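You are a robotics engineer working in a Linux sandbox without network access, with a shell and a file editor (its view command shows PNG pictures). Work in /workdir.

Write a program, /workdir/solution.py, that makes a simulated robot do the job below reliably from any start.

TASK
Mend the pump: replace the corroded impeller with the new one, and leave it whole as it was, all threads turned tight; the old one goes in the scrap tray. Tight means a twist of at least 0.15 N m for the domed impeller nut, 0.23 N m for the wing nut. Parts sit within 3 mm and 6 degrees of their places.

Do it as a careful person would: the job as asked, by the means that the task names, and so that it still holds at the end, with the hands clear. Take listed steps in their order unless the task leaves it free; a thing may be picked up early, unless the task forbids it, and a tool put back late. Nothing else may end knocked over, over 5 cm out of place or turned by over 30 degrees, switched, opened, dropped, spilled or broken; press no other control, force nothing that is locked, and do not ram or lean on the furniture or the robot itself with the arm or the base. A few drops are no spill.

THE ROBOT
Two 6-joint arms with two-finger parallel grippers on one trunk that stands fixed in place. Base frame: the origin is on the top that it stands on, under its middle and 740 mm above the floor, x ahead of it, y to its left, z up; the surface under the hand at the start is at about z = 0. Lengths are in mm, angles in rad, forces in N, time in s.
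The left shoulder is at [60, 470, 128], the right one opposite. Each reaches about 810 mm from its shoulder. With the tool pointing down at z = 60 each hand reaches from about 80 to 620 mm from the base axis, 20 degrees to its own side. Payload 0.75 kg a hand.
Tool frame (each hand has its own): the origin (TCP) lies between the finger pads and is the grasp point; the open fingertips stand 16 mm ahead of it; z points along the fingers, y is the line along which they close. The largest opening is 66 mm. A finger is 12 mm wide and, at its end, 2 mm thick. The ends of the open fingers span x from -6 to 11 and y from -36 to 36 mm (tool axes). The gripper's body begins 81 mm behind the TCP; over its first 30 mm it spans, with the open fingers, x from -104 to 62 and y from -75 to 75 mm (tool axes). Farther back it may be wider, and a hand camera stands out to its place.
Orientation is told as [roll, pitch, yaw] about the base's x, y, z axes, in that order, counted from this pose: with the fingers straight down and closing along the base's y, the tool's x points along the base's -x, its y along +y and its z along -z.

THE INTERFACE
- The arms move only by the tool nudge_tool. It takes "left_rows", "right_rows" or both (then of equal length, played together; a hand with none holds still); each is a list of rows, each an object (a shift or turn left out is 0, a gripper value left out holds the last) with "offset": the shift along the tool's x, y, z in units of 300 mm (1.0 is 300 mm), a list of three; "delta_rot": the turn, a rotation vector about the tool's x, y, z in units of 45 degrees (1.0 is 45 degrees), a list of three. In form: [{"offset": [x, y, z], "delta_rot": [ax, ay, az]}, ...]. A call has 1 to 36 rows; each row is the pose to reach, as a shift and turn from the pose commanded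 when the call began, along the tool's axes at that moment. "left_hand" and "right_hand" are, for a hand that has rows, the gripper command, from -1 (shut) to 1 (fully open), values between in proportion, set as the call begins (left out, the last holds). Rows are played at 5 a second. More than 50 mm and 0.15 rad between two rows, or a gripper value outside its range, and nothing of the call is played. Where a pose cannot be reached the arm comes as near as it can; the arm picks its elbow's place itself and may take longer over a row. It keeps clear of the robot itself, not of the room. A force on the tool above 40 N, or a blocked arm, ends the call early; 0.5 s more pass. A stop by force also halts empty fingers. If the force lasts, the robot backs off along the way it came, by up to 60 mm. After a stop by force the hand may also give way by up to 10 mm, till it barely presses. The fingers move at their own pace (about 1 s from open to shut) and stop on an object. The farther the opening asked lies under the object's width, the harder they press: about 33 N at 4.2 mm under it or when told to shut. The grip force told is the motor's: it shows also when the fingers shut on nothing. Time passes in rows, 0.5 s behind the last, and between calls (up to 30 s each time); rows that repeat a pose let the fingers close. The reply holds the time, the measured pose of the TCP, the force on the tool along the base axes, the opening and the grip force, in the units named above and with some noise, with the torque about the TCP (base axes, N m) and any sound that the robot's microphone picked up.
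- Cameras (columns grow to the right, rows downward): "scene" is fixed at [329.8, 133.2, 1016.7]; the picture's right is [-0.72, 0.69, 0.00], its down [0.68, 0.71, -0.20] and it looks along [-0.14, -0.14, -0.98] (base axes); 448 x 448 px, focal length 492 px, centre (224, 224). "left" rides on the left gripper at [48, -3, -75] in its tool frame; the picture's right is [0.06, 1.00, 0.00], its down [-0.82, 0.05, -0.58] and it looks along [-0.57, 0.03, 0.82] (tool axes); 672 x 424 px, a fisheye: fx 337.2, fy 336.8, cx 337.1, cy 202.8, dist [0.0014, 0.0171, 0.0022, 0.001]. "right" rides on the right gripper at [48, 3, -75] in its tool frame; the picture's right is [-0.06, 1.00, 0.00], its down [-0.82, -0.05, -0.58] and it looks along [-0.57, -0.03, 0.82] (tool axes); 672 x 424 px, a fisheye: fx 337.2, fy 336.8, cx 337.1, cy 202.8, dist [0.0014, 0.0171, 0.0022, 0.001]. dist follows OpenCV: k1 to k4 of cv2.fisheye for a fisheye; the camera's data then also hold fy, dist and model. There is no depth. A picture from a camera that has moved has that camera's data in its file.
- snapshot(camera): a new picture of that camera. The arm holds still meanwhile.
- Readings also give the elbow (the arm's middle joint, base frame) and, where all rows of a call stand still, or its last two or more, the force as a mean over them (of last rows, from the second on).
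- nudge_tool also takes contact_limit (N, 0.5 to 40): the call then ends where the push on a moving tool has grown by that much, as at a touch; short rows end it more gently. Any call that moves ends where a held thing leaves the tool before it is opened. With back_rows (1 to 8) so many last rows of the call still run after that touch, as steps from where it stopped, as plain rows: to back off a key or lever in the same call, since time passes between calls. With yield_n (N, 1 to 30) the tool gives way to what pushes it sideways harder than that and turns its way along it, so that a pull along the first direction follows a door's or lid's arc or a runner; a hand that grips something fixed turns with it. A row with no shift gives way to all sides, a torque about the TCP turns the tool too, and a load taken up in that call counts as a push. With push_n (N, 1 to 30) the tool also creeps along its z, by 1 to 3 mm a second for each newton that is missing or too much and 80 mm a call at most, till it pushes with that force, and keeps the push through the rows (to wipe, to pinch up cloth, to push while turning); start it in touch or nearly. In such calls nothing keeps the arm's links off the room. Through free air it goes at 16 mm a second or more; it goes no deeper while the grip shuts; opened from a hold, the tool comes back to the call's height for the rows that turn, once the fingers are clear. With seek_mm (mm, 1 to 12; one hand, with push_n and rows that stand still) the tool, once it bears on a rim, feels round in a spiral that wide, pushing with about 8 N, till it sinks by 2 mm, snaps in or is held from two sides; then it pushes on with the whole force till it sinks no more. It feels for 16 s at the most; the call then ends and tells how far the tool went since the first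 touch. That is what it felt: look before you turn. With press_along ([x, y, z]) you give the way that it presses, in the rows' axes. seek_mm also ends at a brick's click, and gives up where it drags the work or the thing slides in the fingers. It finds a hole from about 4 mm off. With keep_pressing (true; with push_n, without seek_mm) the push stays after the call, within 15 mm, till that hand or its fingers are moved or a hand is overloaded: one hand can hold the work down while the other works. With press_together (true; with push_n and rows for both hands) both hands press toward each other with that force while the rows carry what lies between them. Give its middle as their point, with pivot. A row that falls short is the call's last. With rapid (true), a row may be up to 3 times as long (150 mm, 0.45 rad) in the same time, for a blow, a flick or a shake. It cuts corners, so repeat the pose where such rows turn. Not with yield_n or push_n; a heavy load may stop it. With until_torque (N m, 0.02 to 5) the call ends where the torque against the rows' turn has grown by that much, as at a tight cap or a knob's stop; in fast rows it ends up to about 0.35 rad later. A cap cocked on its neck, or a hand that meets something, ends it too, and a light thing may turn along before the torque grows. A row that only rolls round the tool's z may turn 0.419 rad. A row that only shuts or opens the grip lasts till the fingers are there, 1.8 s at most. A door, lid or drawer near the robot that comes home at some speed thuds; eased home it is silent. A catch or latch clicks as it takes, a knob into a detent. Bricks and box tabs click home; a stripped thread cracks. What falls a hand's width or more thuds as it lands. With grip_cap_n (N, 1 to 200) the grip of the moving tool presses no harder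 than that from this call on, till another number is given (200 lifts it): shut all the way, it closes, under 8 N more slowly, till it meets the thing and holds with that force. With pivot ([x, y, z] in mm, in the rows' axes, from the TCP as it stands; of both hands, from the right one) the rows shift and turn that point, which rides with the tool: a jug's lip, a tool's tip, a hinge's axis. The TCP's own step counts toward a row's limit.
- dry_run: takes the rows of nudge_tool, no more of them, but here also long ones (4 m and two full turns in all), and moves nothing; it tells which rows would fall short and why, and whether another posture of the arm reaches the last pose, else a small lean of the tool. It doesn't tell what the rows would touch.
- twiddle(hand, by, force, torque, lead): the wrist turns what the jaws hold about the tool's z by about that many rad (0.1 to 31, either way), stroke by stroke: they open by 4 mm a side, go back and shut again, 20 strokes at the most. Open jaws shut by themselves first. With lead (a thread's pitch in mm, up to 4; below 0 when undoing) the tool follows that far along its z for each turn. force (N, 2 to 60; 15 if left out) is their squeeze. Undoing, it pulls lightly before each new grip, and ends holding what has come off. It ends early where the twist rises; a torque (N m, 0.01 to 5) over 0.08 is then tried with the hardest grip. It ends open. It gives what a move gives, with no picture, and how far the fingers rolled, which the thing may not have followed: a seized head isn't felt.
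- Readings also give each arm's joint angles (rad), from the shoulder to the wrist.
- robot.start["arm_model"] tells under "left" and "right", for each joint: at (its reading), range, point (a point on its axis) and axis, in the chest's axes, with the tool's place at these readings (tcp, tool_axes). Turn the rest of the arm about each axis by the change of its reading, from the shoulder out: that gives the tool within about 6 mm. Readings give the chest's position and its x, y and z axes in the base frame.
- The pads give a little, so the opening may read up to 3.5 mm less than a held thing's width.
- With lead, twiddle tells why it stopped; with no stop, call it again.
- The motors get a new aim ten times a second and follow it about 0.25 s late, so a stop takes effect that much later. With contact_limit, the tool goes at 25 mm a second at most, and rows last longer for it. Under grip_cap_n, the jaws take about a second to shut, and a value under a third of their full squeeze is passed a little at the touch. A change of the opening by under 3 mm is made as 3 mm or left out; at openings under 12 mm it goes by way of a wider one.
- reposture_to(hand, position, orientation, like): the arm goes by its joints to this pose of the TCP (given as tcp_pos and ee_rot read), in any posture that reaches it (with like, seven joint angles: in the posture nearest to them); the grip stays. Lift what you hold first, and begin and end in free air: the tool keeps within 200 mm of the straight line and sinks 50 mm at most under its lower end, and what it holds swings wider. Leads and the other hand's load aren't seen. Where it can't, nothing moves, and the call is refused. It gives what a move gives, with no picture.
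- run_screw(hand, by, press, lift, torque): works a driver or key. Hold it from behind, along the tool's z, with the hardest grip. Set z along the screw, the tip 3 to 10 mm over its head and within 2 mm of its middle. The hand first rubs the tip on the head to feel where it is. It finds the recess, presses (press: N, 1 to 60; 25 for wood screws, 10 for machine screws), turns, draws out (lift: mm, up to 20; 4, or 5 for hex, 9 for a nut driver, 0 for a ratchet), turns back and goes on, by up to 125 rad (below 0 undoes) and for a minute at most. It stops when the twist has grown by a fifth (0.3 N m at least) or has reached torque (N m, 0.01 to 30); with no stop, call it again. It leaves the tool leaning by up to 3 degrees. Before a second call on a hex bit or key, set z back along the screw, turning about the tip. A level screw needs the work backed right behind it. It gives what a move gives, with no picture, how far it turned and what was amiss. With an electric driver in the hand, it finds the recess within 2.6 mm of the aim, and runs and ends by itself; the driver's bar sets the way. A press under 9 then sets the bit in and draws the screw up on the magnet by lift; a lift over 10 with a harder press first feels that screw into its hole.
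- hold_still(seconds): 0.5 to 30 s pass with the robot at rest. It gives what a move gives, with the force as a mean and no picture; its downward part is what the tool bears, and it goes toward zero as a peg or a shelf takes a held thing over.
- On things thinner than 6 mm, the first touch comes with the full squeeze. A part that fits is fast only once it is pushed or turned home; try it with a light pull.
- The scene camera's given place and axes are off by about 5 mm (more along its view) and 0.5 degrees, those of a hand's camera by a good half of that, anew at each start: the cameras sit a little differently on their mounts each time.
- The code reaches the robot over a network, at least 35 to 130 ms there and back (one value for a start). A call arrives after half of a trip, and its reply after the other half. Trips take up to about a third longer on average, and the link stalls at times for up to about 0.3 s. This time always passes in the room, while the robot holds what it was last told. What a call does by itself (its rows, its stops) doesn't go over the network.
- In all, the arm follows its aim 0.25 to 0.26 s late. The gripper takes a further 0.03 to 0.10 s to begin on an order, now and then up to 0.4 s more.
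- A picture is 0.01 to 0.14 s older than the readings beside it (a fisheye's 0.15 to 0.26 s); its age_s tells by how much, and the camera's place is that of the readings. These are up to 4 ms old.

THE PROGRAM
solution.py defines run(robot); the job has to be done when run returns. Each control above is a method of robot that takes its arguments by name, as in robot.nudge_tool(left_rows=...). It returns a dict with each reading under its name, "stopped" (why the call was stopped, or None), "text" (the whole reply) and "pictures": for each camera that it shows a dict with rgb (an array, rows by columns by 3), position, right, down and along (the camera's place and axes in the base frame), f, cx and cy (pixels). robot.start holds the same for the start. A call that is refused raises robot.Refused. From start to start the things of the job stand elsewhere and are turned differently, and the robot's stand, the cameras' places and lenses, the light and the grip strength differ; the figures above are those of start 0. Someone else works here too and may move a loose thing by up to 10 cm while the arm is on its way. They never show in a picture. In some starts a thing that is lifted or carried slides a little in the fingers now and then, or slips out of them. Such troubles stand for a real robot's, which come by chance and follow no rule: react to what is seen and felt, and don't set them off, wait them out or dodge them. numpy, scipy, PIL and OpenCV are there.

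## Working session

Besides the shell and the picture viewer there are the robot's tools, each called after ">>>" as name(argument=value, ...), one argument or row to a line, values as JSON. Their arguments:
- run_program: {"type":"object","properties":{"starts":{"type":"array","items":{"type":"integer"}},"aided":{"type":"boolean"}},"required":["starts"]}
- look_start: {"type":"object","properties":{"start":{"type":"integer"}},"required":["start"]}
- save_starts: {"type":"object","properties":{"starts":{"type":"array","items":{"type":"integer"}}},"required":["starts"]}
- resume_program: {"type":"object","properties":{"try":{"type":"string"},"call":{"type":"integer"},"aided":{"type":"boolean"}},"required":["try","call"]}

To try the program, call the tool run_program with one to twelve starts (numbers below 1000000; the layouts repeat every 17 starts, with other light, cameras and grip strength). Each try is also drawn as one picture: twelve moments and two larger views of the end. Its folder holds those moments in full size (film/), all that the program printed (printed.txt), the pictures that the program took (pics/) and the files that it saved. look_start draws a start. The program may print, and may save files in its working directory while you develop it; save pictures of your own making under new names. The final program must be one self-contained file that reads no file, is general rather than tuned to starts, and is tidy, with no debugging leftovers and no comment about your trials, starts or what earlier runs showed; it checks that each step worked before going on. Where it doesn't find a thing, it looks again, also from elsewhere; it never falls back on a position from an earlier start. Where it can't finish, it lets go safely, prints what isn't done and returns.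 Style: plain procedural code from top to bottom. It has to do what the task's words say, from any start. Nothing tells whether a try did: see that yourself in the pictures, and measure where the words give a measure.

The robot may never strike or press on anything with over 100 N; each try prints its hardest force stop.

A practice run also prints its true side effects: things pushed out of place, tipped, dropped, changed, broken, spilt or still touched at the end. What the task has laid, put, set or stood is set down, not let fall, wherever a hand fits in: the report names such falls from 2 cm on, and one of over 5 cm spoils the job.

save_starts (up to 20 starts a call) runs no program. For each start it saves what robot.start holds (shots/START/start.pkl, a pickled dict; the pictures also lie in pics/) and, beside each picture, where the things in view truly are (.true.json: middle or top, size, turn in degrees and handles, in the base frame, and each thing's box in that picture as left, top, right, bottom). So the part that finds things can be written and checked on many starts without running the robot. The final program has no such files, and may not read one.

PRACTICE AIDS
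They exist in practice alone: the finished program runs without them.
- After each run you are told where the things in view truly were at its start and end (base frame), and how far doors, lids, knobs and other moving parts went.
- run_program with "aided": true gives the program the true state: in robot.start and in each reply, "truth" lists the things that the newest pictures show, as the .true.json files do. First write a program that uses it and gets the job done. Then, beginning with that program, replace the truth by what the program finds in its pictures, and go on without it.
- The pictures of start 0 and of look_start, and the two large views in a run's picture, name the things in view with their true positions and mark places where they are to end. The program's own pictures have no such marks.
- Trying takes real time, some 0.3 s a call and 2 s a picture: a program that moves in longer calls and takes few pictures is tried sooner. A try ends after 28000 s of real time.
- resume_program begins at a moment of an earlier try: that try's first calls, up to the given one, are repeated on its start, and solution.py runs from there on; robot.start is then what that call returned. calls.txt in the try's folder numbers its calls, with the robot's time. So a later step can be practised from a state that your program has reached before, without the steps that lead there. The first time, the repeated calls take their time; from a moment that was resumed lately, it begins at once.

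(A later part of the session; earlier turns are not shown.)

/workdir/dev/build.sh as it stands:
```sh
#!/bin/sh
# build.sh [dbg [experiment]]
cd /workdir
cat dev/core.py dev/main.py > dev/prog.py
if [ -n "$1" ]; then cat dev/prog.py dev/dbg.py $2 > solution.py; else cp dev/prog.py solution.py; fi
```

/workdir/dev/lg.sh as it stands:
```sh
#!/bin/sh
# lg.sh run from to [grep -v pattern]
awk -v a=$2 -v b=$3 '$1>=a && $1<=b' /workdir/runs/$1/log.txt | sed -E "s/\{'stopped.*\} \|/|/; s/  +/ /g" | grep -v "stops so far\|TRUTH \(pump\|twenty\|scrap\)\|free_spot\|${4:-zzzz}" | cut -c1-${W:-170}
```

```bash
cd /workdir/dev; grep "==== step" ../runs/039_start28/log.txt; W=200 ./lg.sh 039_start28 478 590 "fit \|TRUTH" | head -90
```

```text
   0    0.0  ======== step 0 survey cpu 0
  23   74.4  ======== step 1 lay_aside wing nut cpu 20
 109  236.2  ======== step 2 lay_aside wing nut cpu 24
 184  382.1  ======== step 3 lay_aside casing cpu 28
 204  413.3  ======== step 4 lay_aside domed nut cpu 31
 280  552.6  ======== step 5 scrap corroded impeller cpu 34
 307  598.9  ======== step 6 push_on new impeller cpu 41
 337  645.5  ======== step 7 screw_on domed nut cpu 46
 457  847.0  ======== step 8 push_on casing cpu 51
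 494  893.9  ======== step 9 screw_on wing nut cpu 54
 591 1057.8  ======== step 10 screw_on wing nut cpu 61
 673 1204.4  ======== step 11 clear_away cpu 67
 480 875.1 - trim right [146.7 -21.8 192.1] yaw -0.7 lean 0.6 2.50 [ 1.6 0. 50.1] => None | miss [-0. -0.9 0.9 -0.1 -0. 0. ]
 480 875.1 < line_up => None [ 0.9 -0. 45.1] yaw -0.0 lean 0.1
 489 889.4 - press right 7 => None | r [146.5 -21.5 146.7] yaw -0.7 lean 0.8 q6 1.31 F [-0.5, -3.7, 12.2] T [-0.39, 0.02, 0.03] w 35.3 g 33.3
 490 889.4 > release casing
 494 893.9 - back_on_pump pic494 casing => True 
 494 893.9 ======== step 9 screw_on wing nut cpu 54
 494 893.9 - plan wing nut right None => [ns, 2.39] 
 494 893.9 > take wing nut right ns
 495 899.9 - travel right [ 249.3 -177.7 69.2] yaw 90.5 lean 0.0 42 => None | r [ 248.9 -177.9 71.4] yaw 90.5 lean 0.7 q6 -0.67 F [0.4, 1.0, 1.2] T [0.0, 0.05, -0.01] w 42.2 g 0.1
 496 899.9 - see_loose pic496 wing nut => True 
 497 904.6 - travel right [ 249. -178.5 34. ] yaw 89.4 lean 0.0 42 => None | r [ 249.3 -178.7 34.1] yaw 89.1 lean 0.1 q6 -0.63 F [0.1, 0.0, 1.0] T [0.01, 0.04, 0.04] w 42.2 g 0.0
 498 904.6 - see_loose pic498 wing nut => True 
 502 909.4 - trim right [ 248.9 -178.5 19.2] yaw 90.1 lean 0.0 1.00 => None | miss [ 0.3 0.6 1. 0.7 0. -0.7]
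 503 911.0 - shut_on right 15.70 2.50 => None r [ 248.4 -179.2 18.2] yaw 90.8 lean 0.7 q6 -0.65 F [-0.3, -0.4, -0.7] T [0.03, -0.02, 0.01] w 15.8 g 33.1
 505 913.0 - target_now wing nut None => [144.7 36.3 127. ] yaw 89.9 lean 0.0 
 505 913.0 - sweep wing nut => 5.76 
 505 913.0 > line_up wing nut <lambda> 142.00
 506 917.7 - travel right [144.8 36.2 171.7] yaw 150.0 lean 0.0 => None | r [144. 37. 164.2] yaw 150.0 lean 0.6 q6 -1.28 F [0.5, 4.6, 0.4] T [-0.01, 0.02, -0.07] w 15.5 g 32.7
 508 919.2 - travel right [144.6 36.9 161.9] yaw 150.0 lean 0.0 => None | r [146.1 36.8 162.6] yaw 150.1 lean 0.5 q6 -1.29 F [0.9, 4.9, 1.0] T [-0.02, -0.03, 0.03] w 15.5 g 33.3
 514 925.1 - trim right [144.5 37.3 158.7] yaw 150.0 lean 0.0 2.50 [ 0.4 0.1 16.7] => None | miss [ 0.4 0.4 -1.1 -0.1 -0.4 -0.1]
 514 925.1 < line_up => None [-0.4 0.4 16.1] yaw 58.5 lean 0.9
 518 931.5 - press right 5 => None | r [145.6 35.7 152.3] yaw 149.9 lean 0.2 q6 -1.29 F [0.1, -1.1, 7.7] T [-0.18, -0.01, -0.03] w 15.5 g 32.8
 522 938.2 - comes_away right => False | r [144.9 36.3 151.3] yaw -29.2 lean 0.5 q6 1.84 F [0.5, 0.5, -2.5] T [0.03, -0.01, 0.01] w 15.5 g 33.2
 522 938.2 > run_down wing nut 5.76 0.12 0.36
 524 943.2 - shut_on right 15.70 => None r [144.7 36.1 151.6] yaw 149.5 lean 0.5 q6 -1.28 F [0.4, 3.3, -0.1] T [-0.06, 0.02, 0.08] w 15.8 g 33.0
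 525 945.5 - stroke wing nut 3.13 => 0.05 left 10.01pi r [145.6 35.8 151.4] yaw -29.2 lean 0.4 q6 1.84 F [0.1, -0.1, 0.0] T [0.08, -0.13, 0.05] w 15.8 g 33.2
 527 950.5 - shut_on right 15.70 => None r [145.1 36.2 152.3] yaw 148.6 lean 0.8 q6 -1.27 F [0.6, 1.7, -0.3] T [-0.03, -0.04, 0.04] w 15.8 g 33.4
 528 952.9 - stroke wing nut 3.15 => 0.05 left 9.00pi r [145.4 35.7 152. ] yaw -31.3 lean 0.7 q6 1.87 F [0.7, -3.7, -0.3] T [0.1, -0.05, 0.05] w 15.8 g 33.3
 530 957.8 - shut_on right 15.70 => None r [144.4 36.5 152.4] yaw 148.7 lean 1.0 q6 -1.27 F [-0.2, -0.6, -0.3] T [-0.03, -0.02, 0.06] w 15.8 g 32.8
 531 960.2 - stroke wing nut 3.15 => 0.01 left 8.00pi r [145.9 35.5 151.9] yaw -31.2 lean 0.8 q6 1.87 F [-0.1, -3.6, 0.7] T [0.07, -0.08, 0.01] w 15.8 g 33.4
 536 967.7 - trim right [144.8 37. 151. ] yaw 150.0 lean 0.0 1.00 => None | miss [ 0.1 0.6 -0.1 -0. -0. -0.3]
 537 969.3 - shut_on right 15.70 => None r [144.7 36.3 151.1] yaw 150.3 lean 0.1 q6 -1.29 F [-1.2, 0.3, -0.5] T [0.06, -0.03, 0.0] w 15.5 g 33.3
 538 971.7 - stroke wing nut 3.15 => 0.02 left 7.00pi r [145.6 35.6 150.5] yaw -29.5 lean 0.1 q6 1.85 F [-0.8, -2.3, -0.4] T [0.17, -0.03, 0.02] w 15.5 g 32.7
 543 979.0 - trim right [144.8 37. 150.4] yaw 150.0 lean 0.0 1.00 => None | miss [ 1. 0. 0.3 -0. -0.5 1. ]
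 544 980.6 - shut_on right 15.70 => None r [144.3 36.7 150. ] yaw 149.0 lean 0.3 q6 -1.27 F [0.5, -0.8, 0.9] T [0.08, -0.05, -0.02] w 15.8 g 33.4
 545 983.0 - stroke wing nut 3.16 => 0.04 left 5.99pi r [146.1 35.5 149.4] yaw -30.9 lean 0.5 q6 1.87 F [-0.4, -4.0, 0.5] T [0.2, -0.1, 0.04] w 15.8 g 33.0
 547 988.0 - shut_on right 15.70 => None r [145.9 35.7 150. ] yaw 148.3 lean 0.5 q6 -1.26 F [0.7, -0.7, 0.0] T [-0.03, 0.03, 0.06] w 15.8 g 33.3
 548 990.5 - stroke wing nut 3.16 => 0.07 left 4.99pi r [144.5 36.5 149.3] yaw -32.0 lean 0.6 q6 1.89 F [-0.4, -0.7, -0.5] T [0.14, -0.05, 0.07] w 15.8 g 33.1
 550 995.5 - shut_on right 15.70 => None r [144.5 36.3 150.4] yaw 149.1 lean 0.7 q6 -1.27 F [-1.3, -2.1, 0.2] T [0.1, -0.01, 0.02] w 15.5 g 33.0
 551 997.9 - stroke wing nut 3.15 => 0.06 left 3.99pi r [145.8 35.6 149.6] yaw -30.9 lean 0.6 q6 1.87 F [-0.6, -4.3, -0.2] T [0.16, -0.07, 0.06] w 15.5 g 33.4
 556 1005.1 - trim right [144.8 37. 148.5] yaw 150.0 lean 0.0 1.00 => None | miss [ 0.2 0.6 0.8 0.5 -0.8 1. ]
 557 1006.7 - shut_on right 15.70 => None r [144.6 36.5 148.2] yaw 149.1 lean 0.9 q6 -1.27 F [-0.4, -1.6, -1.1] T [0.09, 0.06, 0.06] w 15.8 g 33.3
 558 1009.1 - stroke wing nut 3.15 => 0.06 left 2.98pi r [145.9 35.6 148.1] yaw -30.5 lean 1.1 q6 1.86 F [-0.8, -4.3, -0.7] T [0.23, -0.09, 0.06] w 15.8 g 33.4
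 560 1014.1 - shut_on right 15.70 => None r [145.3 36.2 148. ] yaw 148.5 lean 1.0 q6 -1.26 F [-1.2, -3.7, 0.1] T [0.06, -0.01, 0.03] w 15.8 g 33.0
 561 1016.4 - stroke wing nut 3.15 => 0.07 left 1.98pi r [145.2 36.4 147.6] yaw -31.7 lean 1.1 q6 1.88 F [-1.5, -2.8, 0.4] T [0.12, -0.01, 0.07] w 15.8 g 32.9
 563 1021.5 - shut_on right 15.70 => None r [145.2 36. 148.2] yaw 148.9 lean 1.1 q6 -1.27 F [-0.9, -3.9, 0.0] T [0.03, -0.01, 0.07] w 15.8 g 33.0
 564 1023.9 - stroke wing nut 3.15 => 0.03 left 0.98pi r [145.4 36. 147.6] yaw -31.3 lean 1.2 q6 1.87 F [-0.3, -6.5, 0.2] T [0.2, -0.05, 0.03] w 15.8 g 33.4
 570 1032.0 - trim right [144.8 37. 146.6] yaw 150.0 lean 0.0 1.00 => None | miss [ 0.4 0.4 1.6 0.2 -0.4 0.1]
 571 1033.6 - shut_on right 15.70 => None r [144.9 36.4 145.2] yaw 150.0 lean 0.3 q6 -1.29 F [-0.1, -2.1, -0.1] T [0.08, -0.03, -0.03] w 15.8 g 32.4
 572 1035.6 - stroke wing nut 2.57 => 0.02 left 0.16pi r [145.3 36.2 145. ] yaw 3.6 lean 0.3 q6 1.27 F [-0.1, -2.9, 0.4] T [0.15, -0.03, 0.02] w 15.8 g 33.4
 573 1036.5 - stroke wing nut 0.12 0.12 => 0.07 left 0.12pi r [145.4 36.1 145. ] yaw -3.5 lean 0.4 q6 1.39 F [-1.0, -1.6, 0.2] T [0.08, 0.0, 0.07] w 15.8 g 32.9
 574 1037.5 - stroke wing nut 0.12 0.12 => 0.05 left 0.08pi r [145.4 36.1 145. ] yaw -10.8 lean 0.5 q6 1.52 F [-0.4, -1.2, 0.3] T [0.11, 0.05, 0.05] w 15.8 g 32.3
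 575 1038.6 - stroke wing nut 0.12 0.12 => 0.05 left 0.04pi r [145.3 36. 144.9] yaw -17.8 lean 0.4 q6 1.64 F [0.7, 0.0, 1.4] T [-0.17, 0.09, 0.05] w 15.8 g 32.9
 576 1039.6 - stroke wing nut 0.12 0.12 => 0.05 left 0.01pi r [145.3 36. 144.9] yaw -24.8 lean 0.4 q6 1.76 F [-0.5, -1.0, 1.6] T [0.13, 0.01, 0.05] w 15.8 g 32.8
 577 1040.5 - stroke wing nut 0.10 0.12 => 0.09 left -0.02pi r [145.3 36. 144.9] yaw -30.2 lean 0.4 q6 1.86 F [-0.2, -1.7, -0.1] T [0.11, -0.05, 0.09] w 15.8 g 33.0
 579 1045.5 - shut_on right 15.70 => None r [145. 36.4 145.9] yaw 149.2 lean 0.4 q6 -1.27 F [-0.5, -3.5, 0.7] T [0.03, 0.0, 0.06] w 15.5 g 33.3
 580 1046.5 - stroke wing nut 0.12 0.12 => 0.16 left -0.06pi r [145. 36.4 145.9] yaw 142.7 lean 0.3 q6 -1.16 F [-0.2, -1.6, -0.4] T [0.09, -0.01, 0.16] w 15.5 g 33.7
 581 1047.5 - stroke wing nut 0.12 0.12 => 0.20 left -0.10pi r [144.7 36.7 145.9] yaw 135.9 lean 0.2 q6 -1.04 F [-1.3, -1.4, 0.9] T [-0.02, -0.02, 0.2] w 15.8 g 33.4
 582 1048.7 - stroke wing nut 0.12 0.12 => 0.22 left -0.14pi r [144.6 36.9 145.9] yaw 128.9 lean 0.2 q6 -0.92 F [-0.1, -2.7, -0.7] T [0.0, 0.03, 0.22] w 15.8 g 33.2
 583 1049.6 - stroke wing nut 0.12 0.12 => 0.17 left -0.18pi r [144.2 37.4 145.8] yaw 122.4 lean 0.3 q6 -0.80 F [0.5, 0.1, 0.5] T [-0.04, -0.04, 0.17] w 15.8 g 32.8
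 584 1050.7 - stroke wing nut 0.12 0.12 => 0.19 left -0.22pi r [144.5 37. 145.8] yaw 115.3 lean 0.1 q6 -0.68 F [-1.2, -2.2, 0.2] T [-0.05, -0.01, 0.19] w 15.8 g 33.4
 585 1051.7 - stroke wing nut 0.12 0.12 => 0.19 left -0.25pi r [144.6 37.3 145.9] yaw 108.8 lean 0.1 q6 -0.57 F [-0.4, -1.1, 0.3] T [0.07, -0.03, 0.19] w 15.8 g 32.9
 586 1052.7 - stroke wing nut 0.12 0.12 => 0.24 left -0.29pi r [144.7 37.4 145.9] yaw 101.8 lean 0.2 q6 -0.44 F [-0.1, 1.2, -0.2] T [0.06, 0.03, 0.24] w 15.8 g 32.7
 587 1053.7 - stroke wing nut 0.12 0.12 => 0.34 left -0.33pi r [145.1 37.7 146. ] yaw 95.0 lean 0.2 q6 -0.32 F [2.2, 2.2, 0.1] T [0.05, 0.06, 0.34] w 15.8 g 33.1
 588 1054.7 - stroke wing nut 0.12 0.12 => 0.45 left -0.37pi r [145.3 37.8 146. ] yaw 88.2 lean 0.3 q6 -0.21 F [2.0, 1.3, 0.6] T [0.04, 0.1, 0.45] w 16.1 g 32.8
```

```bash
cd /workdir/dev && W=220 ./lg.sh 039_start45 275 312 | head -90
```

```text
 275 545.4 TRUTH domed impeller nut (176.0, -220.0, 12.0, 127.0, 1)
 276 546.8 TRUTH domed impeller nut (175.0, -221.0, 10.0, 126.0, 1)
 277 548.2 TRUTH domed impeller nut (175.0, -221.0, 10.0, 126.0, 0)
 277 549.6 - press right 4.50 => None | r [ 179. -220.6 19.3] yaw 162.1 lean 0.4 q6 -1.77 F [-2.0, -3.8, 16.1] T [-0.11, -0.04, -0.05] w 18.9 g 32.9
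 277 549.6 > release domed nut
 279 550.6 TRUTH domed impeller nut (175.0, -222.0, 10.0, 126.0, 0)
 281 553.8 fit DOMED_NUT pic281 score 0.70 n 120 [ 179.7 -220.9 1.2] yaw 120.2 lean 0.1 off [ 0.4 -0.7 1.1 0.1 -0. -0. ]
 281 553.8 - see_loose pic281 domed nut => True 
 281 553.8 ======== step 5 scrap corroded impeller cpu 35
 281 553.8 - plan corroded impeller left [173.1 184.4 4. ] => [ns, 1.32] 
 281 553.8 - plan corroded impeller right [173.1 184.4 4. ] => [ns, 4.41] 
 281 553.8 > take corroded impeller left ns
 282 565.4 - travel right [ 309.9 -399.5 320. ] yaw -0.0 lean 0.0 => None | r [ 308.7 -400. 316. ] yaw 0.2 lean 1.1 q6 0.19 F [-1.3, -0.2, -2.0] T [-0.02, -0.07, 0.02] w 34.9 g 0.0
 283 569.7 - travel left [141.2 -15.1 171.1] yaw -60.0 lean 11.5 42 => None | l [133.2 -18.7 173.9] yaw -60.6 lean 12.4 q6 0.42 F [0.5, -0.7, 0.5] T [0.03, 0.01, -0.03] w 42.0 g 0.1
 284 569.7 fit pump pic284 score 0.60 n 325 [142.6 -21.4 3.4] yaw 89.8 lean 0.4 off [-0.1 2.4 3.4 -0.3 0.3 -0.2]
 285 571.6 - travel left [144. -18.6 153.5] yaw -60.1 lean 11.5 42 => None | l [147.3 -17.6 152.8] yaw -59.9 lean 11.7 q6 0.41 F [0.4, -0.1, 0.1] T [0.0, 0.0, -0.01] w 42.0 g 0.0
 286 571.6 fit pump pic286 score 0.63 n 287 [146.2 -21.1 0.1] yaw 89.5 lean 0.4 off [-0.1 0.2 0.1 -0.4 -0.1 -0.4]
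 290 575.4 TRUTH corroded impeller (140.0, -20.0, 117.0, 89.0, 0)
 294 580.4 - trim left [145.5 -21.3 137.8] yaw -60.1 lean 11.5 1.00 => None | miss [ 0. 0.2 2.7 0.1 -0. -0.4]
 295 580.4 TRUTH corroded impeller (140.0, -20.0, 117.0, 98.0, 0)
 295 582.0 PRINT Mishap: the fingers closed to 27.0 mm instead of 22.3.
 295 582.0 > back_off
 296 582.0 TRUTH corroded impeller (140.0, -20.0, 117.0, 96.0, 0)
 297 586.0 - plan corroded impeller left [173.1 184.4 4. ] => [ns, 1.32] 
 297 586.0 - plan corroded impeller right [173.1 184.4 4. ] => [ns, 4.41] 
 297 586.0 > take corroded impeller left ns
 298 593.4 - travel left [139.7 -17.8 171.1] yaw -30.1 lean 11.5 42 => None | l [138.2 -18.9 172. ] yaw -30.3 lean 11.6 q6 0.98 F [0.3, -0.3, 0.7] T [0.02, 0.0, -0.02] w 41.1 g 0.1
 299 593.4 fit pump pic299 score 0.69 n 330 [145.7 -21.1 0.3] yaw 89.9 lean 0.2 off [-0.2 0.1 0.3 -0.2 -0.1 -0. ]
 300 595.1 - travel left [142.7 -19.7 153.5] yaw -30.1 lean 11.5 42 => None | l [141.6 -19.9 155.1] yaw -29.8 lean 11.5 q6 0.98 F [0.2, 0.2, 0.6] T [0.07, 0.02, -0.04] w 41.1 g 0.0
 301 595.1 fit pump pic301 score 0.67 n 313 [145.6 -21.4 -0.2] yaw 89.8 lean 0.3 off [-0.2 0.3 -0.2 -0.3 0. -0.1]
 304 598.1 TRUTH corroded impeller (140.0, -20.0, 117.0, 95.0, 0)
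 308 603.1 - trim left [145.4 -21.3 137.8] yaw -30.1 lean 11.5 1.00 => None | miss [-0.1 -1.1 1.1 -0.3 -0.1 0.2]
 309 604.7 - shut_on left 22.30 2.50 => None l [145.7 -21.1 136.8] yaw -30.3 lean 11.3 q6 0.97 F [0.9, -1.0, 1.2] T [0.03, -0.01, -0.02] w 22.3 g 32.9
 310 604.7 fit IMPELLER pic310 score 0.42 n 238 [144.8 -20.7 107.4] yaw 90.0 lean 0.4 off [ 0.6 0.2 0.4 0.4 -0. 0.1]
 310 604.7 fit IMPELLER pic310 score 0.50 n 235 [144.7 -20.6 107.5] yaw 96.9 lean 0.8 off 
 311 604.7 TRUTH corroded impeller (140.0, -19.0, 145.0, 95.0, 1)
 311 608.1 - target_now corroded impeller [173.1 184.4 4. ] => [173.1 184.4 4. ] yaw 90.0 lean 0.0 
 311 608.1 > hover corroded impeller [173.1 184.4 4. ] yaw 90.0 lean 0.0 110
 312 608.1 TRUTH corroded impeller (169.0, 187.0, 123.0, 88.0, 1)
 312 611.5 - travel left [173.6 183.9 143.4] yaw -37.2 lean 12.1 => None | l [174. 185.7 144.8] yaw -37.3 lean 12.4 q6 0.67 F [0.8, 0.7, 0.2] T [0.02, 0.03, -0.02] w 22.3 g 33.3
```

```bash
cd /workdir/dev && W=200 ./lg.sh 039_start28 591 677 "fit " | grep -v "shut_on\|trim" | tail -60
```

```text
 634 1141.2 - stroke wing nut 3.15 => 0.09 left 4.99pi r [145.4 -80.3 149.5] yaw -46.4 lean 0.9 q6 2.09 F [0.3, -4.8, 0.5] T [0.13, -0.09, 0.09] w 15.8 g 33.3
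 636 1144.6 TRUTH wing nut (140.0, -78.0, 141.0, 136.0, 0)
 637 1146.2 TRUTH wing nut (140.0, -78.0, 141.0, -43.0, 0)
 637 1146.2 TRUTH wing nut (140.0, 38.0, 138.0, -54.0, 0)
 637 1148.6 - stroke wing nut 3.15 => 0.09 left 3.99pi r [145.9 -80.8 149.1] yaw -46.0 lean 1.1 q6 2.08 F [-0.3, -6.7, 2.1] T [0.04, -0.09, 0.09] w 15.8 g 33.0
 638 1148.6 TRUTH wing nut (140.0, -78.0, 141.0, -44.0, 0)
 640 1153.5 TRUTH wing nut (140.0, -78.0, 140.0, 136.0, 0)
 640 1155.9 - stroke wing nut 3.15 => 0.09 left 2.99pi r [145.8 -80.8 148.9] yaw -46.8 lean 1.0 q6 2.10 F [-0.5, -4.1, 0.1] T [0.16, -0.06, 0.09] w 15.8 g 33.4
 644 1161.9 TRUTH wing nut (140.0, -78.0, 139.0, -43.0, 0)
 644 1161.9 TRUTH wing nut (140.0, 38.0, 138.0, -54.0, 0)
 644 1164.2 - stroke wing nut 3.14 => 0.04 left 1.99pi r [145.5 -80.5 147.1] yaw -45.3 lean 1.4 q6 2.07 F [-0.7, -5.1, 0.8] T [0.15, -0.06, 0.04] w 15.8 g 32.9
 645 1164.2 TRUTH wing nut (140.0, -78.0, 139.0, -44.0, 0)
 647 1169.3 TRUTH wing nut (140.0, -78.0, 139.0, 136.0, 0)
 647 1171.7 - stroke wing nut 3.15 => 0.08 left 0.98pi r [145.5 -80.3 147. ] yaw -46.2 lean 1.4 q6 2.08 F [-1.3, -4.5, -0.7] T [0.15, -0.12, 0.08] w 15.8 g 33.5
 649 1175.1 TRUTH wing nut (140.0, -78.0, 139.0, 135.0, 0)
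 649 1175.1 TRUTH wing nut (140.0, 38.0, 138.0, -54.0, 0)
 650 1176.7 TRUTH wing nut (140.0, -78.0, 138.0, -13.0, 0)
 650 1178.7 - stroke wing nut 2.59 => 0.02 left 0.16pi r [145.6 -79.8 147. ] yaw -14.3 lean 1.2 q6 1.53 F [-0.9, -5.9, -0.3] T [0.24, -0.02, 0.02] w 15.8 g 32.9
 651 1178.7 TRUTH wing nut (140.0, -78.0, 138.0, -20.0, 0)
 651 1179.7 - stroke wing nut 0.12 0.12 => 0.11 left 0.12pi r [145.6 -79.9 147. ] yaw -21.4 lean 1.3 q6 1.65 F [-0.7, -5.8, 2.0] T [0.1, 0.0, 0.11] w 15.8 g 32.8
 652 1179.7 TRUTH wing nut (140.0, -78.0, 138.0, -26.0, 0)
 652 1179.7 TRUTH wing nut (140.0, 38.0, 138.0, -54.0, 0)
 652 1180.7 - stroke wing nut 0.12 0.12 => 0.07 left 0.08pi r [145.6 -79.9 147. ] yaw -28.1 lean 1.3 q6 1.77 F [-0.2, -5.9, 2.3] T [0.14, -0.03, 0.07] w 15.8 g 33.1
 653 1180.7 TRUTH wing nut (140.0, -78.0, 138.0, -33.0, 0)
 653 1181.7 - stroke wing nut 0.12 0.12 => 0.08 left 0.04pi r [145.5 -80. 146.9] yaw -35.2 lean 1.4 q6 1.89 F [-0.6, -6.0, 1.1] T [0.19, -0.07, 0.08] w 15.8 g 33.2
 654 1181.7 TRUTH wing nut (140.0, -78.0, 138.0, -41.0, 0)
 654 1182.7 - stroke wing nut 0.12 0.12 => 0.07 left 0.01pi r [145.4 -80.1 146.9] yaw -42.4 lean 1.4 q6 2.02 F [-0.1, -6.4, -0.2] T [0.14, -0.08, 0.07] w 15.8 g 33.6
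 655 1182.7 TRUTH wing nut (140.0, -78.0, 138.0, -45.0, 0)
 655 1182.7 TRUTH wing nut (140.0, 38.0, 138.0, -54.0, 0)
 655 1183.5 - stroke wing nut 0.08 0.12 => 0.08 left -0.02pi r [145.4 -80.1 146.9] yaw -46.7 lean 1.3 q6 2.09 F [-0.5, -6.9, 0.6] T [0.19, -0.11, 0.08] w 15.8 g 32.6
 659 1189.5 TRUTH wing nut (140.0, -78.0, 138.0, -51.0, 0)
 659 1190.5 - stroke wing nut 0.12 0.12 => 0.04 left -0.06pi r [144.5 -79.1 146.2] yaw 128.4 lean 1.4 q6 -0.96 F [-0.7, -0.9, 0.6] T [0.25, -0.11, 0.04] w 15.8 g 32.2
 660 1190.5 TRUTH wing nut (140.0, -78.0, 138.0, -58.0, 0)
 660 1191.5 - stroke wing nut 0.12 0.12 => 0.08 left -0.10pi r [144.6 -79. 146.2] yaw 121.4 lean 1.4 q6 -0.84 F [0.8, 0.1, -0.4] T [0.18, -0.12, 0.08] w 15.8 g 32.8
 661 1191.5 TRUTH wing nut (140.0, -78.0, 138.0, -65.0, 0)
 661 1191.5 TRUTH wing nut (140.0, 38.0, 138.0, -54.0, 0)
 661 1192.5 - stroke wing nut 0.12 0.12 => 0.08 left -0.13pi r [144.7 -79. 146.1] yaw 114.4 lean 1.4 q6 -0.72 F [0.3, 0.0, -0.4] T [0.21, -0.14, 0.08] w 15.8 g 33.5
 662 1192.5 TRUTH wing nut (140.0, -78.0, 138.0, -72.0, 0)
 662 1193.4 - stroke wing nut 0.12 0.12 => 0.18 left -0.17pi r [144.7 -79. 146.1] yaw 107.5 lean 1.4 q6 -0.60 F [0.3, 0.2, 0.8] T [0.17, -0.18, 0.18] w 15.8 g 33.3
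 663 1193.4 TRUTH wing nut (140.0, -78.0, 138.0, -75.0, 0)
 663 1194.4 - stroke wing nut 0.12 0.12 => 0.19 left -0.21pi r [144.9 -79.2 146.2] yaw 100.8 lean 1.3 q6 -0.48 F [0.4, -0.8, 0.2] T [0.06, -0.15, 0.19] w 15.8 g 32.7
 664 1194.4 TRUTH wing nut (140.0, -78.0, 138.0, -77.0, 0)
 664 1194.4 TRUTH wing nut (140.0, 38.0, 138.0, -54.0, 0)
 664 1195.4 - stroke wing nut 0.12 0.12 => 0.22 left -0.25pi r [144.9 -79.4 146.2] yaw 93.9 lean 1.4 q6 -0.36 F [-0.3, -1.4, 0.3] T [0.09, -0.12, 0.22] w 15.8 g 32.9
 665 1196.4 - stroke wing nut 0.12 0.12 => 0.20 left -0.29pi r [145. -78.7 146.2] yaw 87.3 lean 1.3 q6 -0.25 F [0.4, -1.2, 0.1] T [-0.05, -0.12, 0.2] w 15.8 g 33.5
 666 1197.3 - stroke wing nut 0.12 0.12 => 0.17 left -0.32pi r [145.1 -78.9 146.3] yaw 80.3 lean 1.3 q6 -0.12 F [-0.4, -0.8, -1.2] T [0.05, -0.04, 0.17] w 15.8 g 33.3
 667 1198.3 - stroke wing nut 0.12 0.12 => 0.19 left -0.36pi r [145. -79.4 146.3] yaw 73.3 lean 1.4 q6 -0.00 F [-0.3, -0.9, 0.2] T [0.05, -0.16, 0.19] w 15.8 g 33.1
 668 1198.3 TRUTH wing nut (140.0, -78.0, 138.0, -79.0, 0)
 668 1199.3 - stroke wing nut 0.12 0.12 => 0.24 left -0.40pi r [145.2 -79. 146.3] yaw 66.8 lean 1.3 q6 0.11 F [0.7, 0.0, -1.0] T [-0.03, -0.04, 0.24] w 15.8 g 32.7
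 669 1199.3 TRUTH wing nut (140.0, -78.0, 138.0, -85.0, 0)
 669 1200.3 - stroke wing nut 0.12 0.12 => 0.33 left -0.44pi r [145.5 -78.9 146.1] yaw 60.0 lean 1.3 q6 0.23 F [0.5, -1.0, 0.4] T [0.07, 0.05, 0.33] w 16.1 g 33.0
 670 1200.3 TRUTH wing nut (140.0, -78.0, 138.0, -90.0, 0)
 670 1200.3 TRUTH wing nut (140.0, 38.0, 138.0, -54.0, 0)
 670 1201.2 - stroke wing nut 0.12 0.12 => 0.48 left -0.48pi r [145.8 -78.9 146.1] yaw 53.0 lean 1.3 q6 0.35 F [1.7, -1.2, 0.2] T [0.15, 0.05, 0.48] w 16.1 g 33.0
 673 1204.4 - back_on_pump pic673 wing nut => True 
 673 1204.4 ======== step 11 clear_away cpu 67
 673 1204.4 > back_off
 676 1208.5 - travel left [310.1 399.5 320. ] yaw -0.0 lean 0.0 => None | l [310.8 399.4 319.9] yaw -0.0 lean 0.2 q6 0.28 F [-1.4, 0.0, 0.7] T [0.02, 0.05, -0.03] w 42.2 g 0.1
 677 1212.0 - travel right [ 309.9 -399.5 320. ] yaw -0.0 lean 0.0 => None | r [ 309.8 -401.3 318.7] yaw 0.2 lean 1.2 q6 0.18 F [-1.4, -0.3, -1.5] T [-0.01, -0.01, -0.05] w 54.2 g 0.0
 677 1212.0 PRINT The pump is mended.
```

```bash
cd /workdir/dev && cat xd.py; echo ------; cat x23.py; ls ../runs | tail -40
```

```text
def drop_test(parts, seed, near=(0.0, 0.75)):
    rng = np.random.default_rng(seed)
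    def ready(part): fetch(part, None, [S.main] if part.threaded else HANDS)
    for k, part in enumerate(parts):
        log(f'======== drop {k} {part.name}')
        pickle.dump((D.n, 50 + k, {k: v for k, v in vars(S).items() if k not in ('robot', 'now')}), open('states.pkl', 'ab'))
        try:
            _persist(ready, part)
            hand = part.hand; s = rng.uniform(*near)
            home_spot = free_spot(part, [S.main])
            p = (1 - s) * home_spot + s * seat(part)[:3, 3]; p[2] = level(part) if s > 0.3 else rng.uniform(90, level(part))
            try: travel(hand, frame(p, tool(hand)[:3, :3]))
            except Mishap as m: print('slip on the way', m)
            if part.hand:
                part.T, part.hand, part.lost = where(part), None, True
                nudge(hand, [as_row(inv(tool(hand)) @ frame(rng.normal(0, 6, 3) * [1, 1, 0]) @ tool(hand) @ frame(R=rot([0, rng.normal(0, .06), 0])))] + [{}] * 2, 66)
            log('DROPPED at', part.T[:3, 3]); t0 = S.now['t']
            _persist(ready, part)
            print(f'drop {k} {part.name}: recovered in {S.now["t"] - t0:.0f} s', [v for n, v in D.truth.items() if part.name.split()[0] in n][0][-1])
            _persist(put_aside, part, [S.main])
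        except Failed as f:
            print(f'drop {k} {part.name}: FAILED {f}')
            pickle.dump((D.n, 80 + k, {k: v for k, v in vars(S).items() if k not in ('robot', 'now')}), open('states.pkl', 'ab'))
            try: _persist(clear_away)
            except Failed: raise SystemExit
    raise SystemExit
------
def drop_test(parts, seed, near=(0.0, 0.75)):
    rng = np.random.default_rng(seed)
    def ready(part): fetch(part, None, [S.main] if part.threaded else HANDS)
    for k, part in enumerate(parts):
        log(f'======== drop {k} {part.name}')
        pickle.dump((D.n, 50 + k, {k: v for k, v in vars(S).items() if k not in ('robot', 'now')}), open('states.pkl', 'ab'))
        try:
            _persist(ready, part)
            hand = part.hand; s = rng.uniform(*near)
            home_spot = free_spot(part, [S.main])
            p = (1 - s) * home_spot + s * seat(part)[:3, 3]; p[2] = level(part) if s > 0.3 else rng.uniform(90, level(part))
            try: travel(hand, frame(p, tool(hand)[:3, :3]))
            except Mishap as m: print('slip on the way', m)
            if part.hand:
                part.T, part.hand, part.lost = where(part), None, True
                nudge(hand, [as_row(inv(tool(hand)) @ frame(rng.normal(0, 6, 3) * [1, 1, 0]) @ tool(hand) @ frame(R=rot([0, rng.normal(0, .06), 0])))] + [{}] * 2, 66)
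            log('DROPPED at', part.T[:3, 3]); t0 = S.now['t']
            _persist(ready, part)
            print(f'drop {k} {part.name}: recovered in {S.now["t"] - t0:.0f} s', [v for n, v in D.truth.items() if part.name.split()[0] in n][0][-1])
            _persist(put_aside, part, [S.main])
        except Failed as f:
            print(f'drop {k} {part.name}: FAILED {f}')
            pickle.dump((D.n, 80 + k, {k: v for k, v in vars(S).items() if k not in ('robot', 'now')}), open('states.pkl', 'ab'))
            try: _persist(clear_away)
            except Failed: raise SystemExit
    raise SystemExit
RESUME = ('034_start25', 185, 4)
def prepare(): drop_test([S.casing] * 7, 5, (0.15, 1.0))
026_start6
027_start0
028_start0
029_start0
030_start0
031_start1
031_start2
032_start1
032_start2
033_start14
033_start16
033_start3
033_start9
034_start16
034_start21
034_start22
034_start24
034_start25
034_start3
035_start25
036_start25
037_start25
038_start27
038_start28
038_start29
038_start30
038_start32
038_start34
038_start35
038_start36
038_start37
038_start40
038_start41
038_start43
039_start19
039_start28
039_start29
039_start45
039_start46
039_start50
```

```bash
cd /workdir/dev && ./build.sh && python -m py_compile ../solution.py && wc ../solution.py && grep -n "open(\|pickle\|truth" ../solution.py
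```

```text
 1776 11390 80746 ../solution.py
817:    return T @ twist(np.r_[0, 0, 0, tip], thing.shape.middle) if norm(tip) < 0.12 or in_the_open(thing, T) else T
820:def in_the_open(thing, T):
924:    for size in (0.25, 0.5, 0.25, 0.12) if any_lean and not in_the_open(thing, fit.pose) else ():
1647:    if part.mounted or part.hand or not in_the_open(part, part.T):
```

>>> run_program(
  starts=[101,102,103,104,105,106,107,108,109,110,111,112],
)

```text
start 101: the program ran to its end; ended at 1238 s after 675 calls; force stops 0; side effects: none; picture: runs/040_start101/film.png
truly, at the start (base frame, mm): new impeller middle [162.0, 134.0, 10.0], turned 163.0 degrees; blue pump casing middle [78.0, -70.0, 125.0], turned 90.0 degrees; domed impeller nut middle [90.0, -70.0, 136.0], turned 90.0 degrees; wing nut middle [90.0, -128.0, 138.0], turned 90.0 degrees; wing nut middle [90.0, -12.0, 138.0], turned 90.0 degrees; corroded impeller middle [90.0, -70.0, 117.0], turned 90.0 degrees; scrap top [11.0, 268.0, 4.0], turned 83.0 degrees; scrap tray middle [11.0, 268.0, 16.0], turned 83.0 degrees
truly, at the end (base frame, mm): new impeller middle [90.0, -70.0, 117.0], turned 89.0 degrees; blue pump casing middle [79.0, -70.0, 125.0], turned 90.0 degrees; domed impeller nut middle [90.0, -70.0, 136.0], turned 102.0 degrees; wing nut middle [90.0, -128.0, 138.0], turned 172.0 degrees; wing nut middle [90.0, -12.0, 138.0], turned 112.0 degrees; corroded impeller middle [16.0, 259.0, 14.0], turned 27.0 degrees; scrap top [11.0, 267.0, 4.0], turned 83.0 degrees
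Mishap: the casing slipped out of the fingers.
Mishap: the pump cannot be made out.
The pump is mended.

start 102: the program ran to its end; ended at 683 s after 329 calls; force stops 0; side effects: pm impeller on the floor; picture: runs/040_start102/film.png
truly, at the start (base frame, mm): new impeller middle [273.0, -111.0, 10.0], turned -17.0 degrees; blue pump casing middle [128.0, -70.0, 125.0], turned 90.0 degrees; domed impeller nut middle [140.0, -70.0, 136.0], turned 90.0 degrees; wing nut middle [140.0, -128.0, 138.0], turned 90.0 degrees; wing nut middle [140.0, -12.0, 138.0], turned 90.0 degrees; scrap top [191.0, 166.0, 4.0], turned 168.0 degrees; scrap tray middle [191.0, 166.0, 16.0], turned 168.0 degrees
truly, at the end (base frame, mm): shaft seal middle [140.0, -70.0, 103.0], turned 89.0 degrees; blue pump casing middle [65.0, -257.0, 29.0], turned 120.0 degrees; domed impeller nut middle [184.0, -263.0, 10.0], turned 157.0 degrees; wing nut middle [244.0, -332.0, 11.0], turned -91.0 degrees; wing nut middle [252.0, -223.0, 11.0], turned -91.0 degrees; corroded impeller middle [188.0, 161.0, 14.0], turned 62.0 degrees; scrap top [191.0, 166.0, 4.0], turned 168.0 degrees; scrap tray middle [191.0, 166.0, 16.0], turned 168.0 degrees
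Mishap: the new impeller slipped out of the fingers.
Stopped: the new impeller is nowhere to be seen. Not done: fit the new impeller; screw the domed nut on; put the casing back; screw a wing nut on; screw a wing nut on.

start 103: the program ran to its end; ended at 1150 s after 625 calls; force stops 0; side effects: none; picture: runs/040_start103/film.png
truly, at the start (base frame, mm): new impeller middle [209.0, -68.0, 10.0], turned 82.0 degrees; blue pump casing middle [172.0, 70.0, 125.0], turned -90.0 degrees; domed impeller nut middle [160.0, 70.0, 136.0], turned -90.0 degrees; wing nut middle [160.0, 128.0, 138.0], turned -90.0 degrees; wing nut middle [160.0, 12.0, 138.0], turned -90.0 degrees; corroded impeller middle [160.0, 70.0, 117.0], turned -90.0 degrees; scrap top [262.0, -269.0, 4.0], turned -115.0 degrees; pump leaflet middle [464.0, 76.0, 133.0], turned -100.0 degrees; scrap tray middle [262.0, -269.0, 16.0], turned -115.0 degrees; twenty tooth gear middle [400.0, 350.0, 10.0], turned -82.0 degrees
truly, at the end (base frame, mm): blue pump casing middle [172.0, 69.0, 125.0], turned -90.0 degrees; domed impeller nut middle [160.0, 70.0, 136.0], turned 20.0 degrees; wing nut middle [160.0, 128.0, 138.0], turned -145.0 degrees; wing nut middle [160.0, 12.0, 138.0], turned 20.0 degrees; corroded impeller middle [263.0, -273.0, 14.0], turned -33.0 degrees; scrap top [262.0, -269.0, 4.0], turned -115.0 degrees; twenty tooth gear middle [400.0, 350.0, 10.0], turned -82.0 degrees; scrap tray middle [262.0, -269.0, 16.0], turned -115.0 degrees; pump leaflet middle [464.0, 76.0, 133.0], turned -100.0 degrees
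The pump is mended.

start 104: the program crashed; ended at 3 s after 1 calls; force stops 0; side effects: none; picture: runs/040_start104/film.png
truly, at the start (base frame, mm): new impeller middle [239.0, 283.0, 10.0], turned 107.0 degrees; blue pump casing middle [128.0, -20.0, 125.0], turned 90.0 degrees; domed impeller nut middle [140.0, -20.0, 136.0], turned 90.0 degrees; wing nut middle [140.0, -78.0, 138.0], turned 90.0 degrees; wing nut middle [140.0, 38.0, 138.0], turned 90.0 degrees; corroded impeller middle [140.0, -20.0, 117.0], turned 90.0 degrees; scrap top [67.0, 224.0, 4.0], turned 106.0 degrees; scrap tray middle [67.0, 224.0, 16.0], turned 106.0 degrees
truly, at the end (base frame, mm): new impeller middle [239.0, 283.0, 10.0], turned 107.0 degrees; blue pump casing middle [128.0, -20.0, 125.0], turned 90.0 degrees; domed impeller nut middle [140.0, -20.0, 136.0], turned 90.0 degrees; wing nut middle [140.0, -78.0, 138.0], turned 90.0 degrees; wing nut middle [140.0, 38.0, 138.0], turned 90.0 degrees; corroded impeller middle [140.0, -20.0, 117.0], turned 90.0 degrees; scrap top [67.0, 224.0, 4.0], turned 106.0 degrees; scrap tray middle [67.0, 224.0, 16.0], turned 106.0 degrees
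Mishap: the right hand finds no clear way to [ 310. -400.  320.].
Traceback (most recent call last):
  File "solution.py", line 1768, in run
    persist(*steps[0][1:])
    ~~~~~~~^^^^^^^^^^^^^^^
  File "solution.py", line 1742, in persist
    return step(*arguments)
  File "solution.py", line 1238, in survey
    calibrated = {hand: calibrate_mount(picture(S.now['pictures'][hand], hand)) for hand in HANDS}
                                                ~~~~~~~~~~~~~~~~~^^^^^^
KeyError: 'left'

start 105: the program ran to its end; ended at 1116 s after 591 calls; force stops 0; side effects: none; picture: runs/040_start105/film.png
truly, at the start (base frame, mm): new impeller middle [39.0, -188.0, 10.0], turned 55.0 degrees; blue pump casing middle [171.0, 70.0, 125.0], turned -90.0 degrees; domed impeller nut middle [160.0, 70.0, 136.0], turned -90.0 degrees; wing nut middle [160.0, 128.0, 138.0], turned -90.0 degrees; wing nut middle [160.0, 12.0, 138.0], turned -90.0 degrees; corroded impeller middle [160.0, 70.0, 117.0], turned -90.0 degrees; scrap top [220.0, -208.0, 4.0], turned -98.0 degrees; pump leaflet middle [447.0, -51.0, 133.0], turned -79.0 degrees; scrap tray middle [220.0, -208.0, 16.0], turned -98.0 degrees; twenty tooth gear middle [400.0, 350.0, 10.0], turned -82.0 degrees
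truly, at the end (base frame, mm): blue pump casing middle [172.0, 70.0, 125.0], turned -90.0 degrees; domed impeller nut middle [160.0, 70.0, 136.0], turned 79.0 degrees; wing nut middle [160.0, 128.0, 138.0], turned 40.0 degrees; wing nut middle [160.0, 12.0, 138.0], turned -152.0 degrees; corroded impeller middle [215.0, -208.0, 14.0], turned -147.0 degrees; scrap top [220.0, -208.0, 4.0], turned -98.0 degrees; twenty tooth gear middle [400.0, 350.0, 10.0], turned -82.0 degrees; scrap tray middle [220.0, -208.0, 16.0], turned -98.0 degrees; pump leaflet middle [447.0, -51.0, 133.0], turned -79.0 degrees
The pump is mended.

start 106: the program ran to its end; ended at 1123 s after 615 calls; force stops 0; side effects: none; picture: runs/040_start106/film.png
truly, at the start (base frame, mm): new impeller middle [221.0, -57.0, 10.0], turned -38.0 degrees; blue pump casing middle [171.0, 70.0, 125.0], turned -90.0 degrees; domed impeller nut middle [160.0, 70.0, 136.0], turned -90.0 degrees; wing nut middle [160.0, 128.0, 138.0], turned -90.0 degrees; wing nut middle [160.0, 12.0, 138.0], turned -90.0 degrees; corroded impeller middle [160.0, 70.0, 117.0], turned -90.0 degrees; scrap top [205.0, -252.0, 4.0], turned -71.0 degrees; pump leaflet middle [449.0, -28.0, 133.0], turned -95.0 degrees; scrap tray middle [205.0, -252.0, 16.0], turned -71.0 degrees; twenty tooth gear middle [400.0, 350.0, 10.0], turned -82.0 degrees
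truly, at the end (base frame, mm): blue pump casing middle [171.0, 70.0, 125.0], turned -90.0 degrees; domed impeller nut middle [160.0, 70.0, 136.0], turned 21.0 degrees; wing nut middle [160.0, 128.0, 138.0], turned 27.0 degrees; wing nut middle [160.0, 12.0, 138.0], turned 19.0 degrees; corroded impeller middle [209.0, -254.0, 14.0], turned -153.0 degrees; scrap top [205.0, -252.0, 4.0], turned -71.0 degrees; twenty tooth gear middle [400.0, 350.0, 10.0], turned -82.0 degrees; scrap tray middle [205.0, -252.0, 16.0], turned -71.0 degrees
The pump is mended.

start 107: the program ran to its end; ended at 1153 s after 616 calls; force stops 0; side effects: none; picture: runs/040_start107/film.png
truly, at the start (base frame, mm): new impeller middle [19.0, -229.0, 10.0], turned -128.0 degrees; blue pump casing middle [172.0, 70.0, 125.0], turned -90.0 degrees; domed impeller nut middle [160.0, 70.0, 136.0], turned -90.0 degrees; wing nut middle [160.0, 128.0, 138.0], turned -90.0 degrees; wing nut middle [160.0, 12.0, 138.0], turned -90.0 degrees; corroded impeller middle [160.0, 70.0, 117.0], turned -90.0 degrees; scrap top [261.0, -236.0, 4.0], turned -94.0 degrees; pump leaflet middle [458.0, 11.0, 133.0], turned -89.0 degrees; scrap tray middle [261.0, -236.0, 16.0], turned -94.0 degrees; twenty tooth gear middle [400.0, 350.0, 10.0], turned -82.0 degrees
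truly, at the end (base frame, mm): blue pump casing middle [171.0, 70.0, 125.0], turned -90.0 degrees; domed impeller nut middle [160.0, 70.0, 136.0], turned -37.0 degrees; wing nut middle [160.0, 128.0, 138.0], turned -152.0 degrees; wing nut middle [160.0, 12.0, 138.0], turned 7.0 degrees; corroded impeller middle [266.0, -235.0, 14.0], turned -151.0 degrees; scrap top [261.0, -236.0, 4.0], turned -94.0 degrees; twenty tooth gear middle [400.0, 350.0, 10.0], turned -82.0 degrees; scrap tray middle [261.0, -236.0, 16.0], turned -94.0 degrees
Mishap: the casing slipped out of the fingers.
Mishap: the wing nut slipped out of the fingers.
The pump is mended.

start 108: the program ran to its end; ended at 1245 s after 677 calls; force stops 0; side effects: none; picture: runs/040_start108/film.png
truly, at the start (base frame, mm): new impeller middle [174.0, -48.0, 10.0], turned 167.0 degrees; blue pump casing middle [172.0, 70.0, 125.0], turned -90.0 degrees; domed impeller nut middle [160.0, 70.0, 136.0], turned -90.0 degrees; wing nut middle [160.0, 128.0, 138.0], turned -90.0 degrees; wing nut middle [160.0, 12.0, 138.0], turned -90.0 degrees; corroded impeller middle [160.0, 70.0, 117.0], turned -90.0 degrees; scrap top [111.0, -201.0, 4.0], turned -68.0 degrees; pump leaflet middle [416.0, 44.0, 133.0], turned -89.0 degrees; scrap tray middle [111.0, -201.0, 16.0], turned -68.0 degrees; twenty tooth gear middle [400.0, 350.0, 10.0], turned -82.0 degrees
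truly, at the end (base frame, mm): blue pump casing middle [171.0, 69.0, 125.0], turned -90.0 degrees; domed impeller nut middle [160.0, 70.0, 136.0], turned 39.0 degrees; wing nut middle [160.0, 128.0, 138.0], turned 13.0 degrees; wing nut middle [160.0, 12.0, 138.0], turned -158.0 degrees; corroded impeller middle [105.0, -201.0, 14.0], turned -116.0 degrees; scrap top [111.0, -201.0, 4.0], turned -68.0 degrees; twenty tooth gear middle [400.0, 350.0, 10.0], turned -82.0 degrees; scrap tray middle [111.0, -201.0, 16.0], turned -68.0 degrees; pump leaflet middle [416.0, 44.0, 133.0], turned -89.0 degrees
Mishap: the domed nut is not where it was.
The pump is mended.

start 109: the program ran to its end; ended at 1242 s after 682 calls; force stops 0; side effects: none; picture: runs/040_start109/film.png
truly, at the start (base frame, mm): new impeller middle [123.0, -147.0, 10.0], turned 71.0 degrees; blue pump casing middle [171.0, 70.0, 125.0], turned -90.0 degrees; domed impeller nut middle [160.0, 70.0, 136.0], turned -90.0 degrees; wing nut middle [160.0, 128.0, 138.0], turned -90.0 degrees; wing nut middle [160.0, 12.0, 138.0], turned -90.0 degrees; corroded impeller middle [160.0, 70.0, 117.0], turned -90.0 degrees; scrap top [308.0, -256.0, 4.0], turned -70.0 degrees; pump leaflet middle [394.0, 83.0, 133.0], turned -84.0 degrees; scrap tray middle [308.0, -256.0, 16.0], turned -70.0 degrees; twenty tooth gear middle [400.0, 350.0, 10.0], turned -82.0 degrees
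truly, at the end (base frame, mm): blue pump casing middle [171.0, 70.0, 125.0], turned -90.0 degrees; domed impeller nut middle [160.0, 70.0, 136.0], turned 131.0 degrees; wing nut middle [160.0, 128.0, 138.0], turned -19.0 degrees; wing nut middle [160.0, 12.0, 138.0], turned 4.0 degrees; corroded impeller middle [300.0, -250.0, 14.0], turned -149.0 degrees; scrap top [308.0, -256.0, 4.0], turned -70.0 degrees; twenty tooth gear middle [400.0, 350.0, 10.0], turned -82.0 degrees; scrap tray middle [308.0, -256.0, 16.0], turned -70.0 degrees; pump leaflet middle [394.0, 83.0, 133.0], turned -84.0 degrees
The pump is mended.

start 110: the program ran to its end; ended at 1186 s after 647 calls; force stops 0; side effects: none; picture: runs/040_start110/film.png
truly, at the start (base frame, mm): new impeller middle [190.0, -77.0, 10.0], turned 130.0 degrees; blue pump casing middle [171.0, 70.0, 125.0], turned -90.0 degrees; domed impeller nut middle [160.0, 70.0, 136.0], turned -90.0 degrees; wing nut middle [160.0, 128.0, 138.0], turned -90.0 degrees; wing nut middle [160.0, 12.0, 138.0], turned -90.0 degrees; corroded impeller middle [160.0, 70.0, 117.0], turned -90.0 degrees; scrap top [104.0, -259.0, 4.0], turned 108.0 degrees; pump leaflet middle [405.0, 79.0, 133.0], turned -109.0 degrees; scrap tray middle [104.0, -259.0, 16.0], turned 108.0 degrees; twenty tooth gear middle [400.0, 350.0, 10.0], turned -82.0 degrees
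truly, at the end (base frame, mm): blue pump casing middle [171.0, 71.0, 125.0], turned -90.0 degrees; domed impeller nut middle [160.0, 70.0, 136.0], turned 100.0 degrees; wing nut middle [160.0, 128.0, 138.0], turned 12.0 degrees; wing nut middle [160.0, 12.0, 138.0], turned -145.0 degrees; corroded impeller middle [106.0, -260.0, 14.0], turned -124.0 degrees; scrap top [105.0, -259.0, 4.0], turned 108.0 degrees; twenty tooth gear middle [400.0, 350.0, 10.0], turned -82.0 degrees; scrap tray middle [105.0, -259.0, 16.0], turned 108.0 degrees; pump leaflet middle [405.0, 79.0, 133.0], turned -109.0 degrees
Mishap: the new impeller lies otherwise than it seemed.
The pump is mended.

start 111: the program ran to its end; ended at 1188 s after 632 calls; force stops 0; side effects: none; picture: runs/040_start111/film.png
truly, at the start (base frame, mm): new impeller middle [295.0, -5.0, 10.0], turned 155.0 degrees; blue pump casing middle [128.0, -70.0, 125.0], turned 90.0 degrees; domed impeller nut middle [140.0, -70.0, 136.0], turned 90.0 degrees; wing nut middle [140.0, -128.0, 138.0], turned 90.0 degrees; wing nut middle [140.0, -12.0, 138.0], turned 90.0 degrees; scrap top [112.0, 166.0, 4.0], turned 59.0 degrees; scrap tray middle [112.0, 166.0, 16.0], turned 59.0 degrees
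truly, at the end (base frame, mm): new impeller middle [140.0, -70.0, 117.0], turned 86.0 degrees; blue pump casing middle [129.0, -70.0, 125.0], turned 90.0 degrees; domed impeller nut middle [140.0, -70.0, 136.0], turned -171.0 degrees; wing nut middle [140.0, -128.0, 138.0], turned -63.0 degrees; wing nut middle [140.0, -12.0, 138.0], turned -68.0 degrees; corroded impeller middle [92.0, 164.0, 14.0], turned 123.0 degrees; scrap top [113.0, 165.0, 4.0], turned 59.0 degrees; scrap tray middle [113.0, 165.0, 16.0], turned 59.0 degrees
The pump is mended.

start 112: the program ran to its end; ended at 1151 s after 625 calls; force stops 0; side effects: none; picture: runs/040_start112/film.png
truly, at the start (base frame, mm): new impeller middle [119.0, 232.0, 10.0], turned 122.0 degrees; blue pump casing middle [172.0, 70.0, 125.0], turned -90.0 degrees; domed impeller nut middle [160.0, 70.0, 136.0], turned -90.0 degrees; wing nut middle [160.0, 128.0, 138.0], turned -90.0 degrees; wing nut middle [160.0, 12.0, 138.0], turned -90.0 degrees; corroded impeller middle [160.0, 70.0, 117.0], turned -90.0 degrees; scrap top [84.0, -279.0, 4.0], turned -77.0 degrees; pump leaflet middle [460.0, 41.0, 133.0], turned -86.0 degrees; twenty tooth gear middle [400.0, 350.0, 10.0], turned -82.0 degrees
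truly, at the end (base frame, mm): blue pump casing middle [172.0, 70.0, 125.0], turned -90.0 degrees; domed impeller nut middle [160.0, 70.0, 136.0], turned 100.0 degrees; wing nut middle [160.0, 128.0, 138.0], turned 8.0 degrees; wing nut middle [160.0, 12.0, 138.0], turned 156.0 degrees; corroded impeller middle [78.0, -279.0, 14.0], turned -150.0 degrees; scrap top [84.0, -278.0, 4.0], turned -77.0 degrees; twenty tooth gear middle [400.0, 350.0, 10.0], turned -82.0 degrees; scrap tray middle [84.0, -278.0, 16.0], turned -77.0 degrees
The pump is mended.
```

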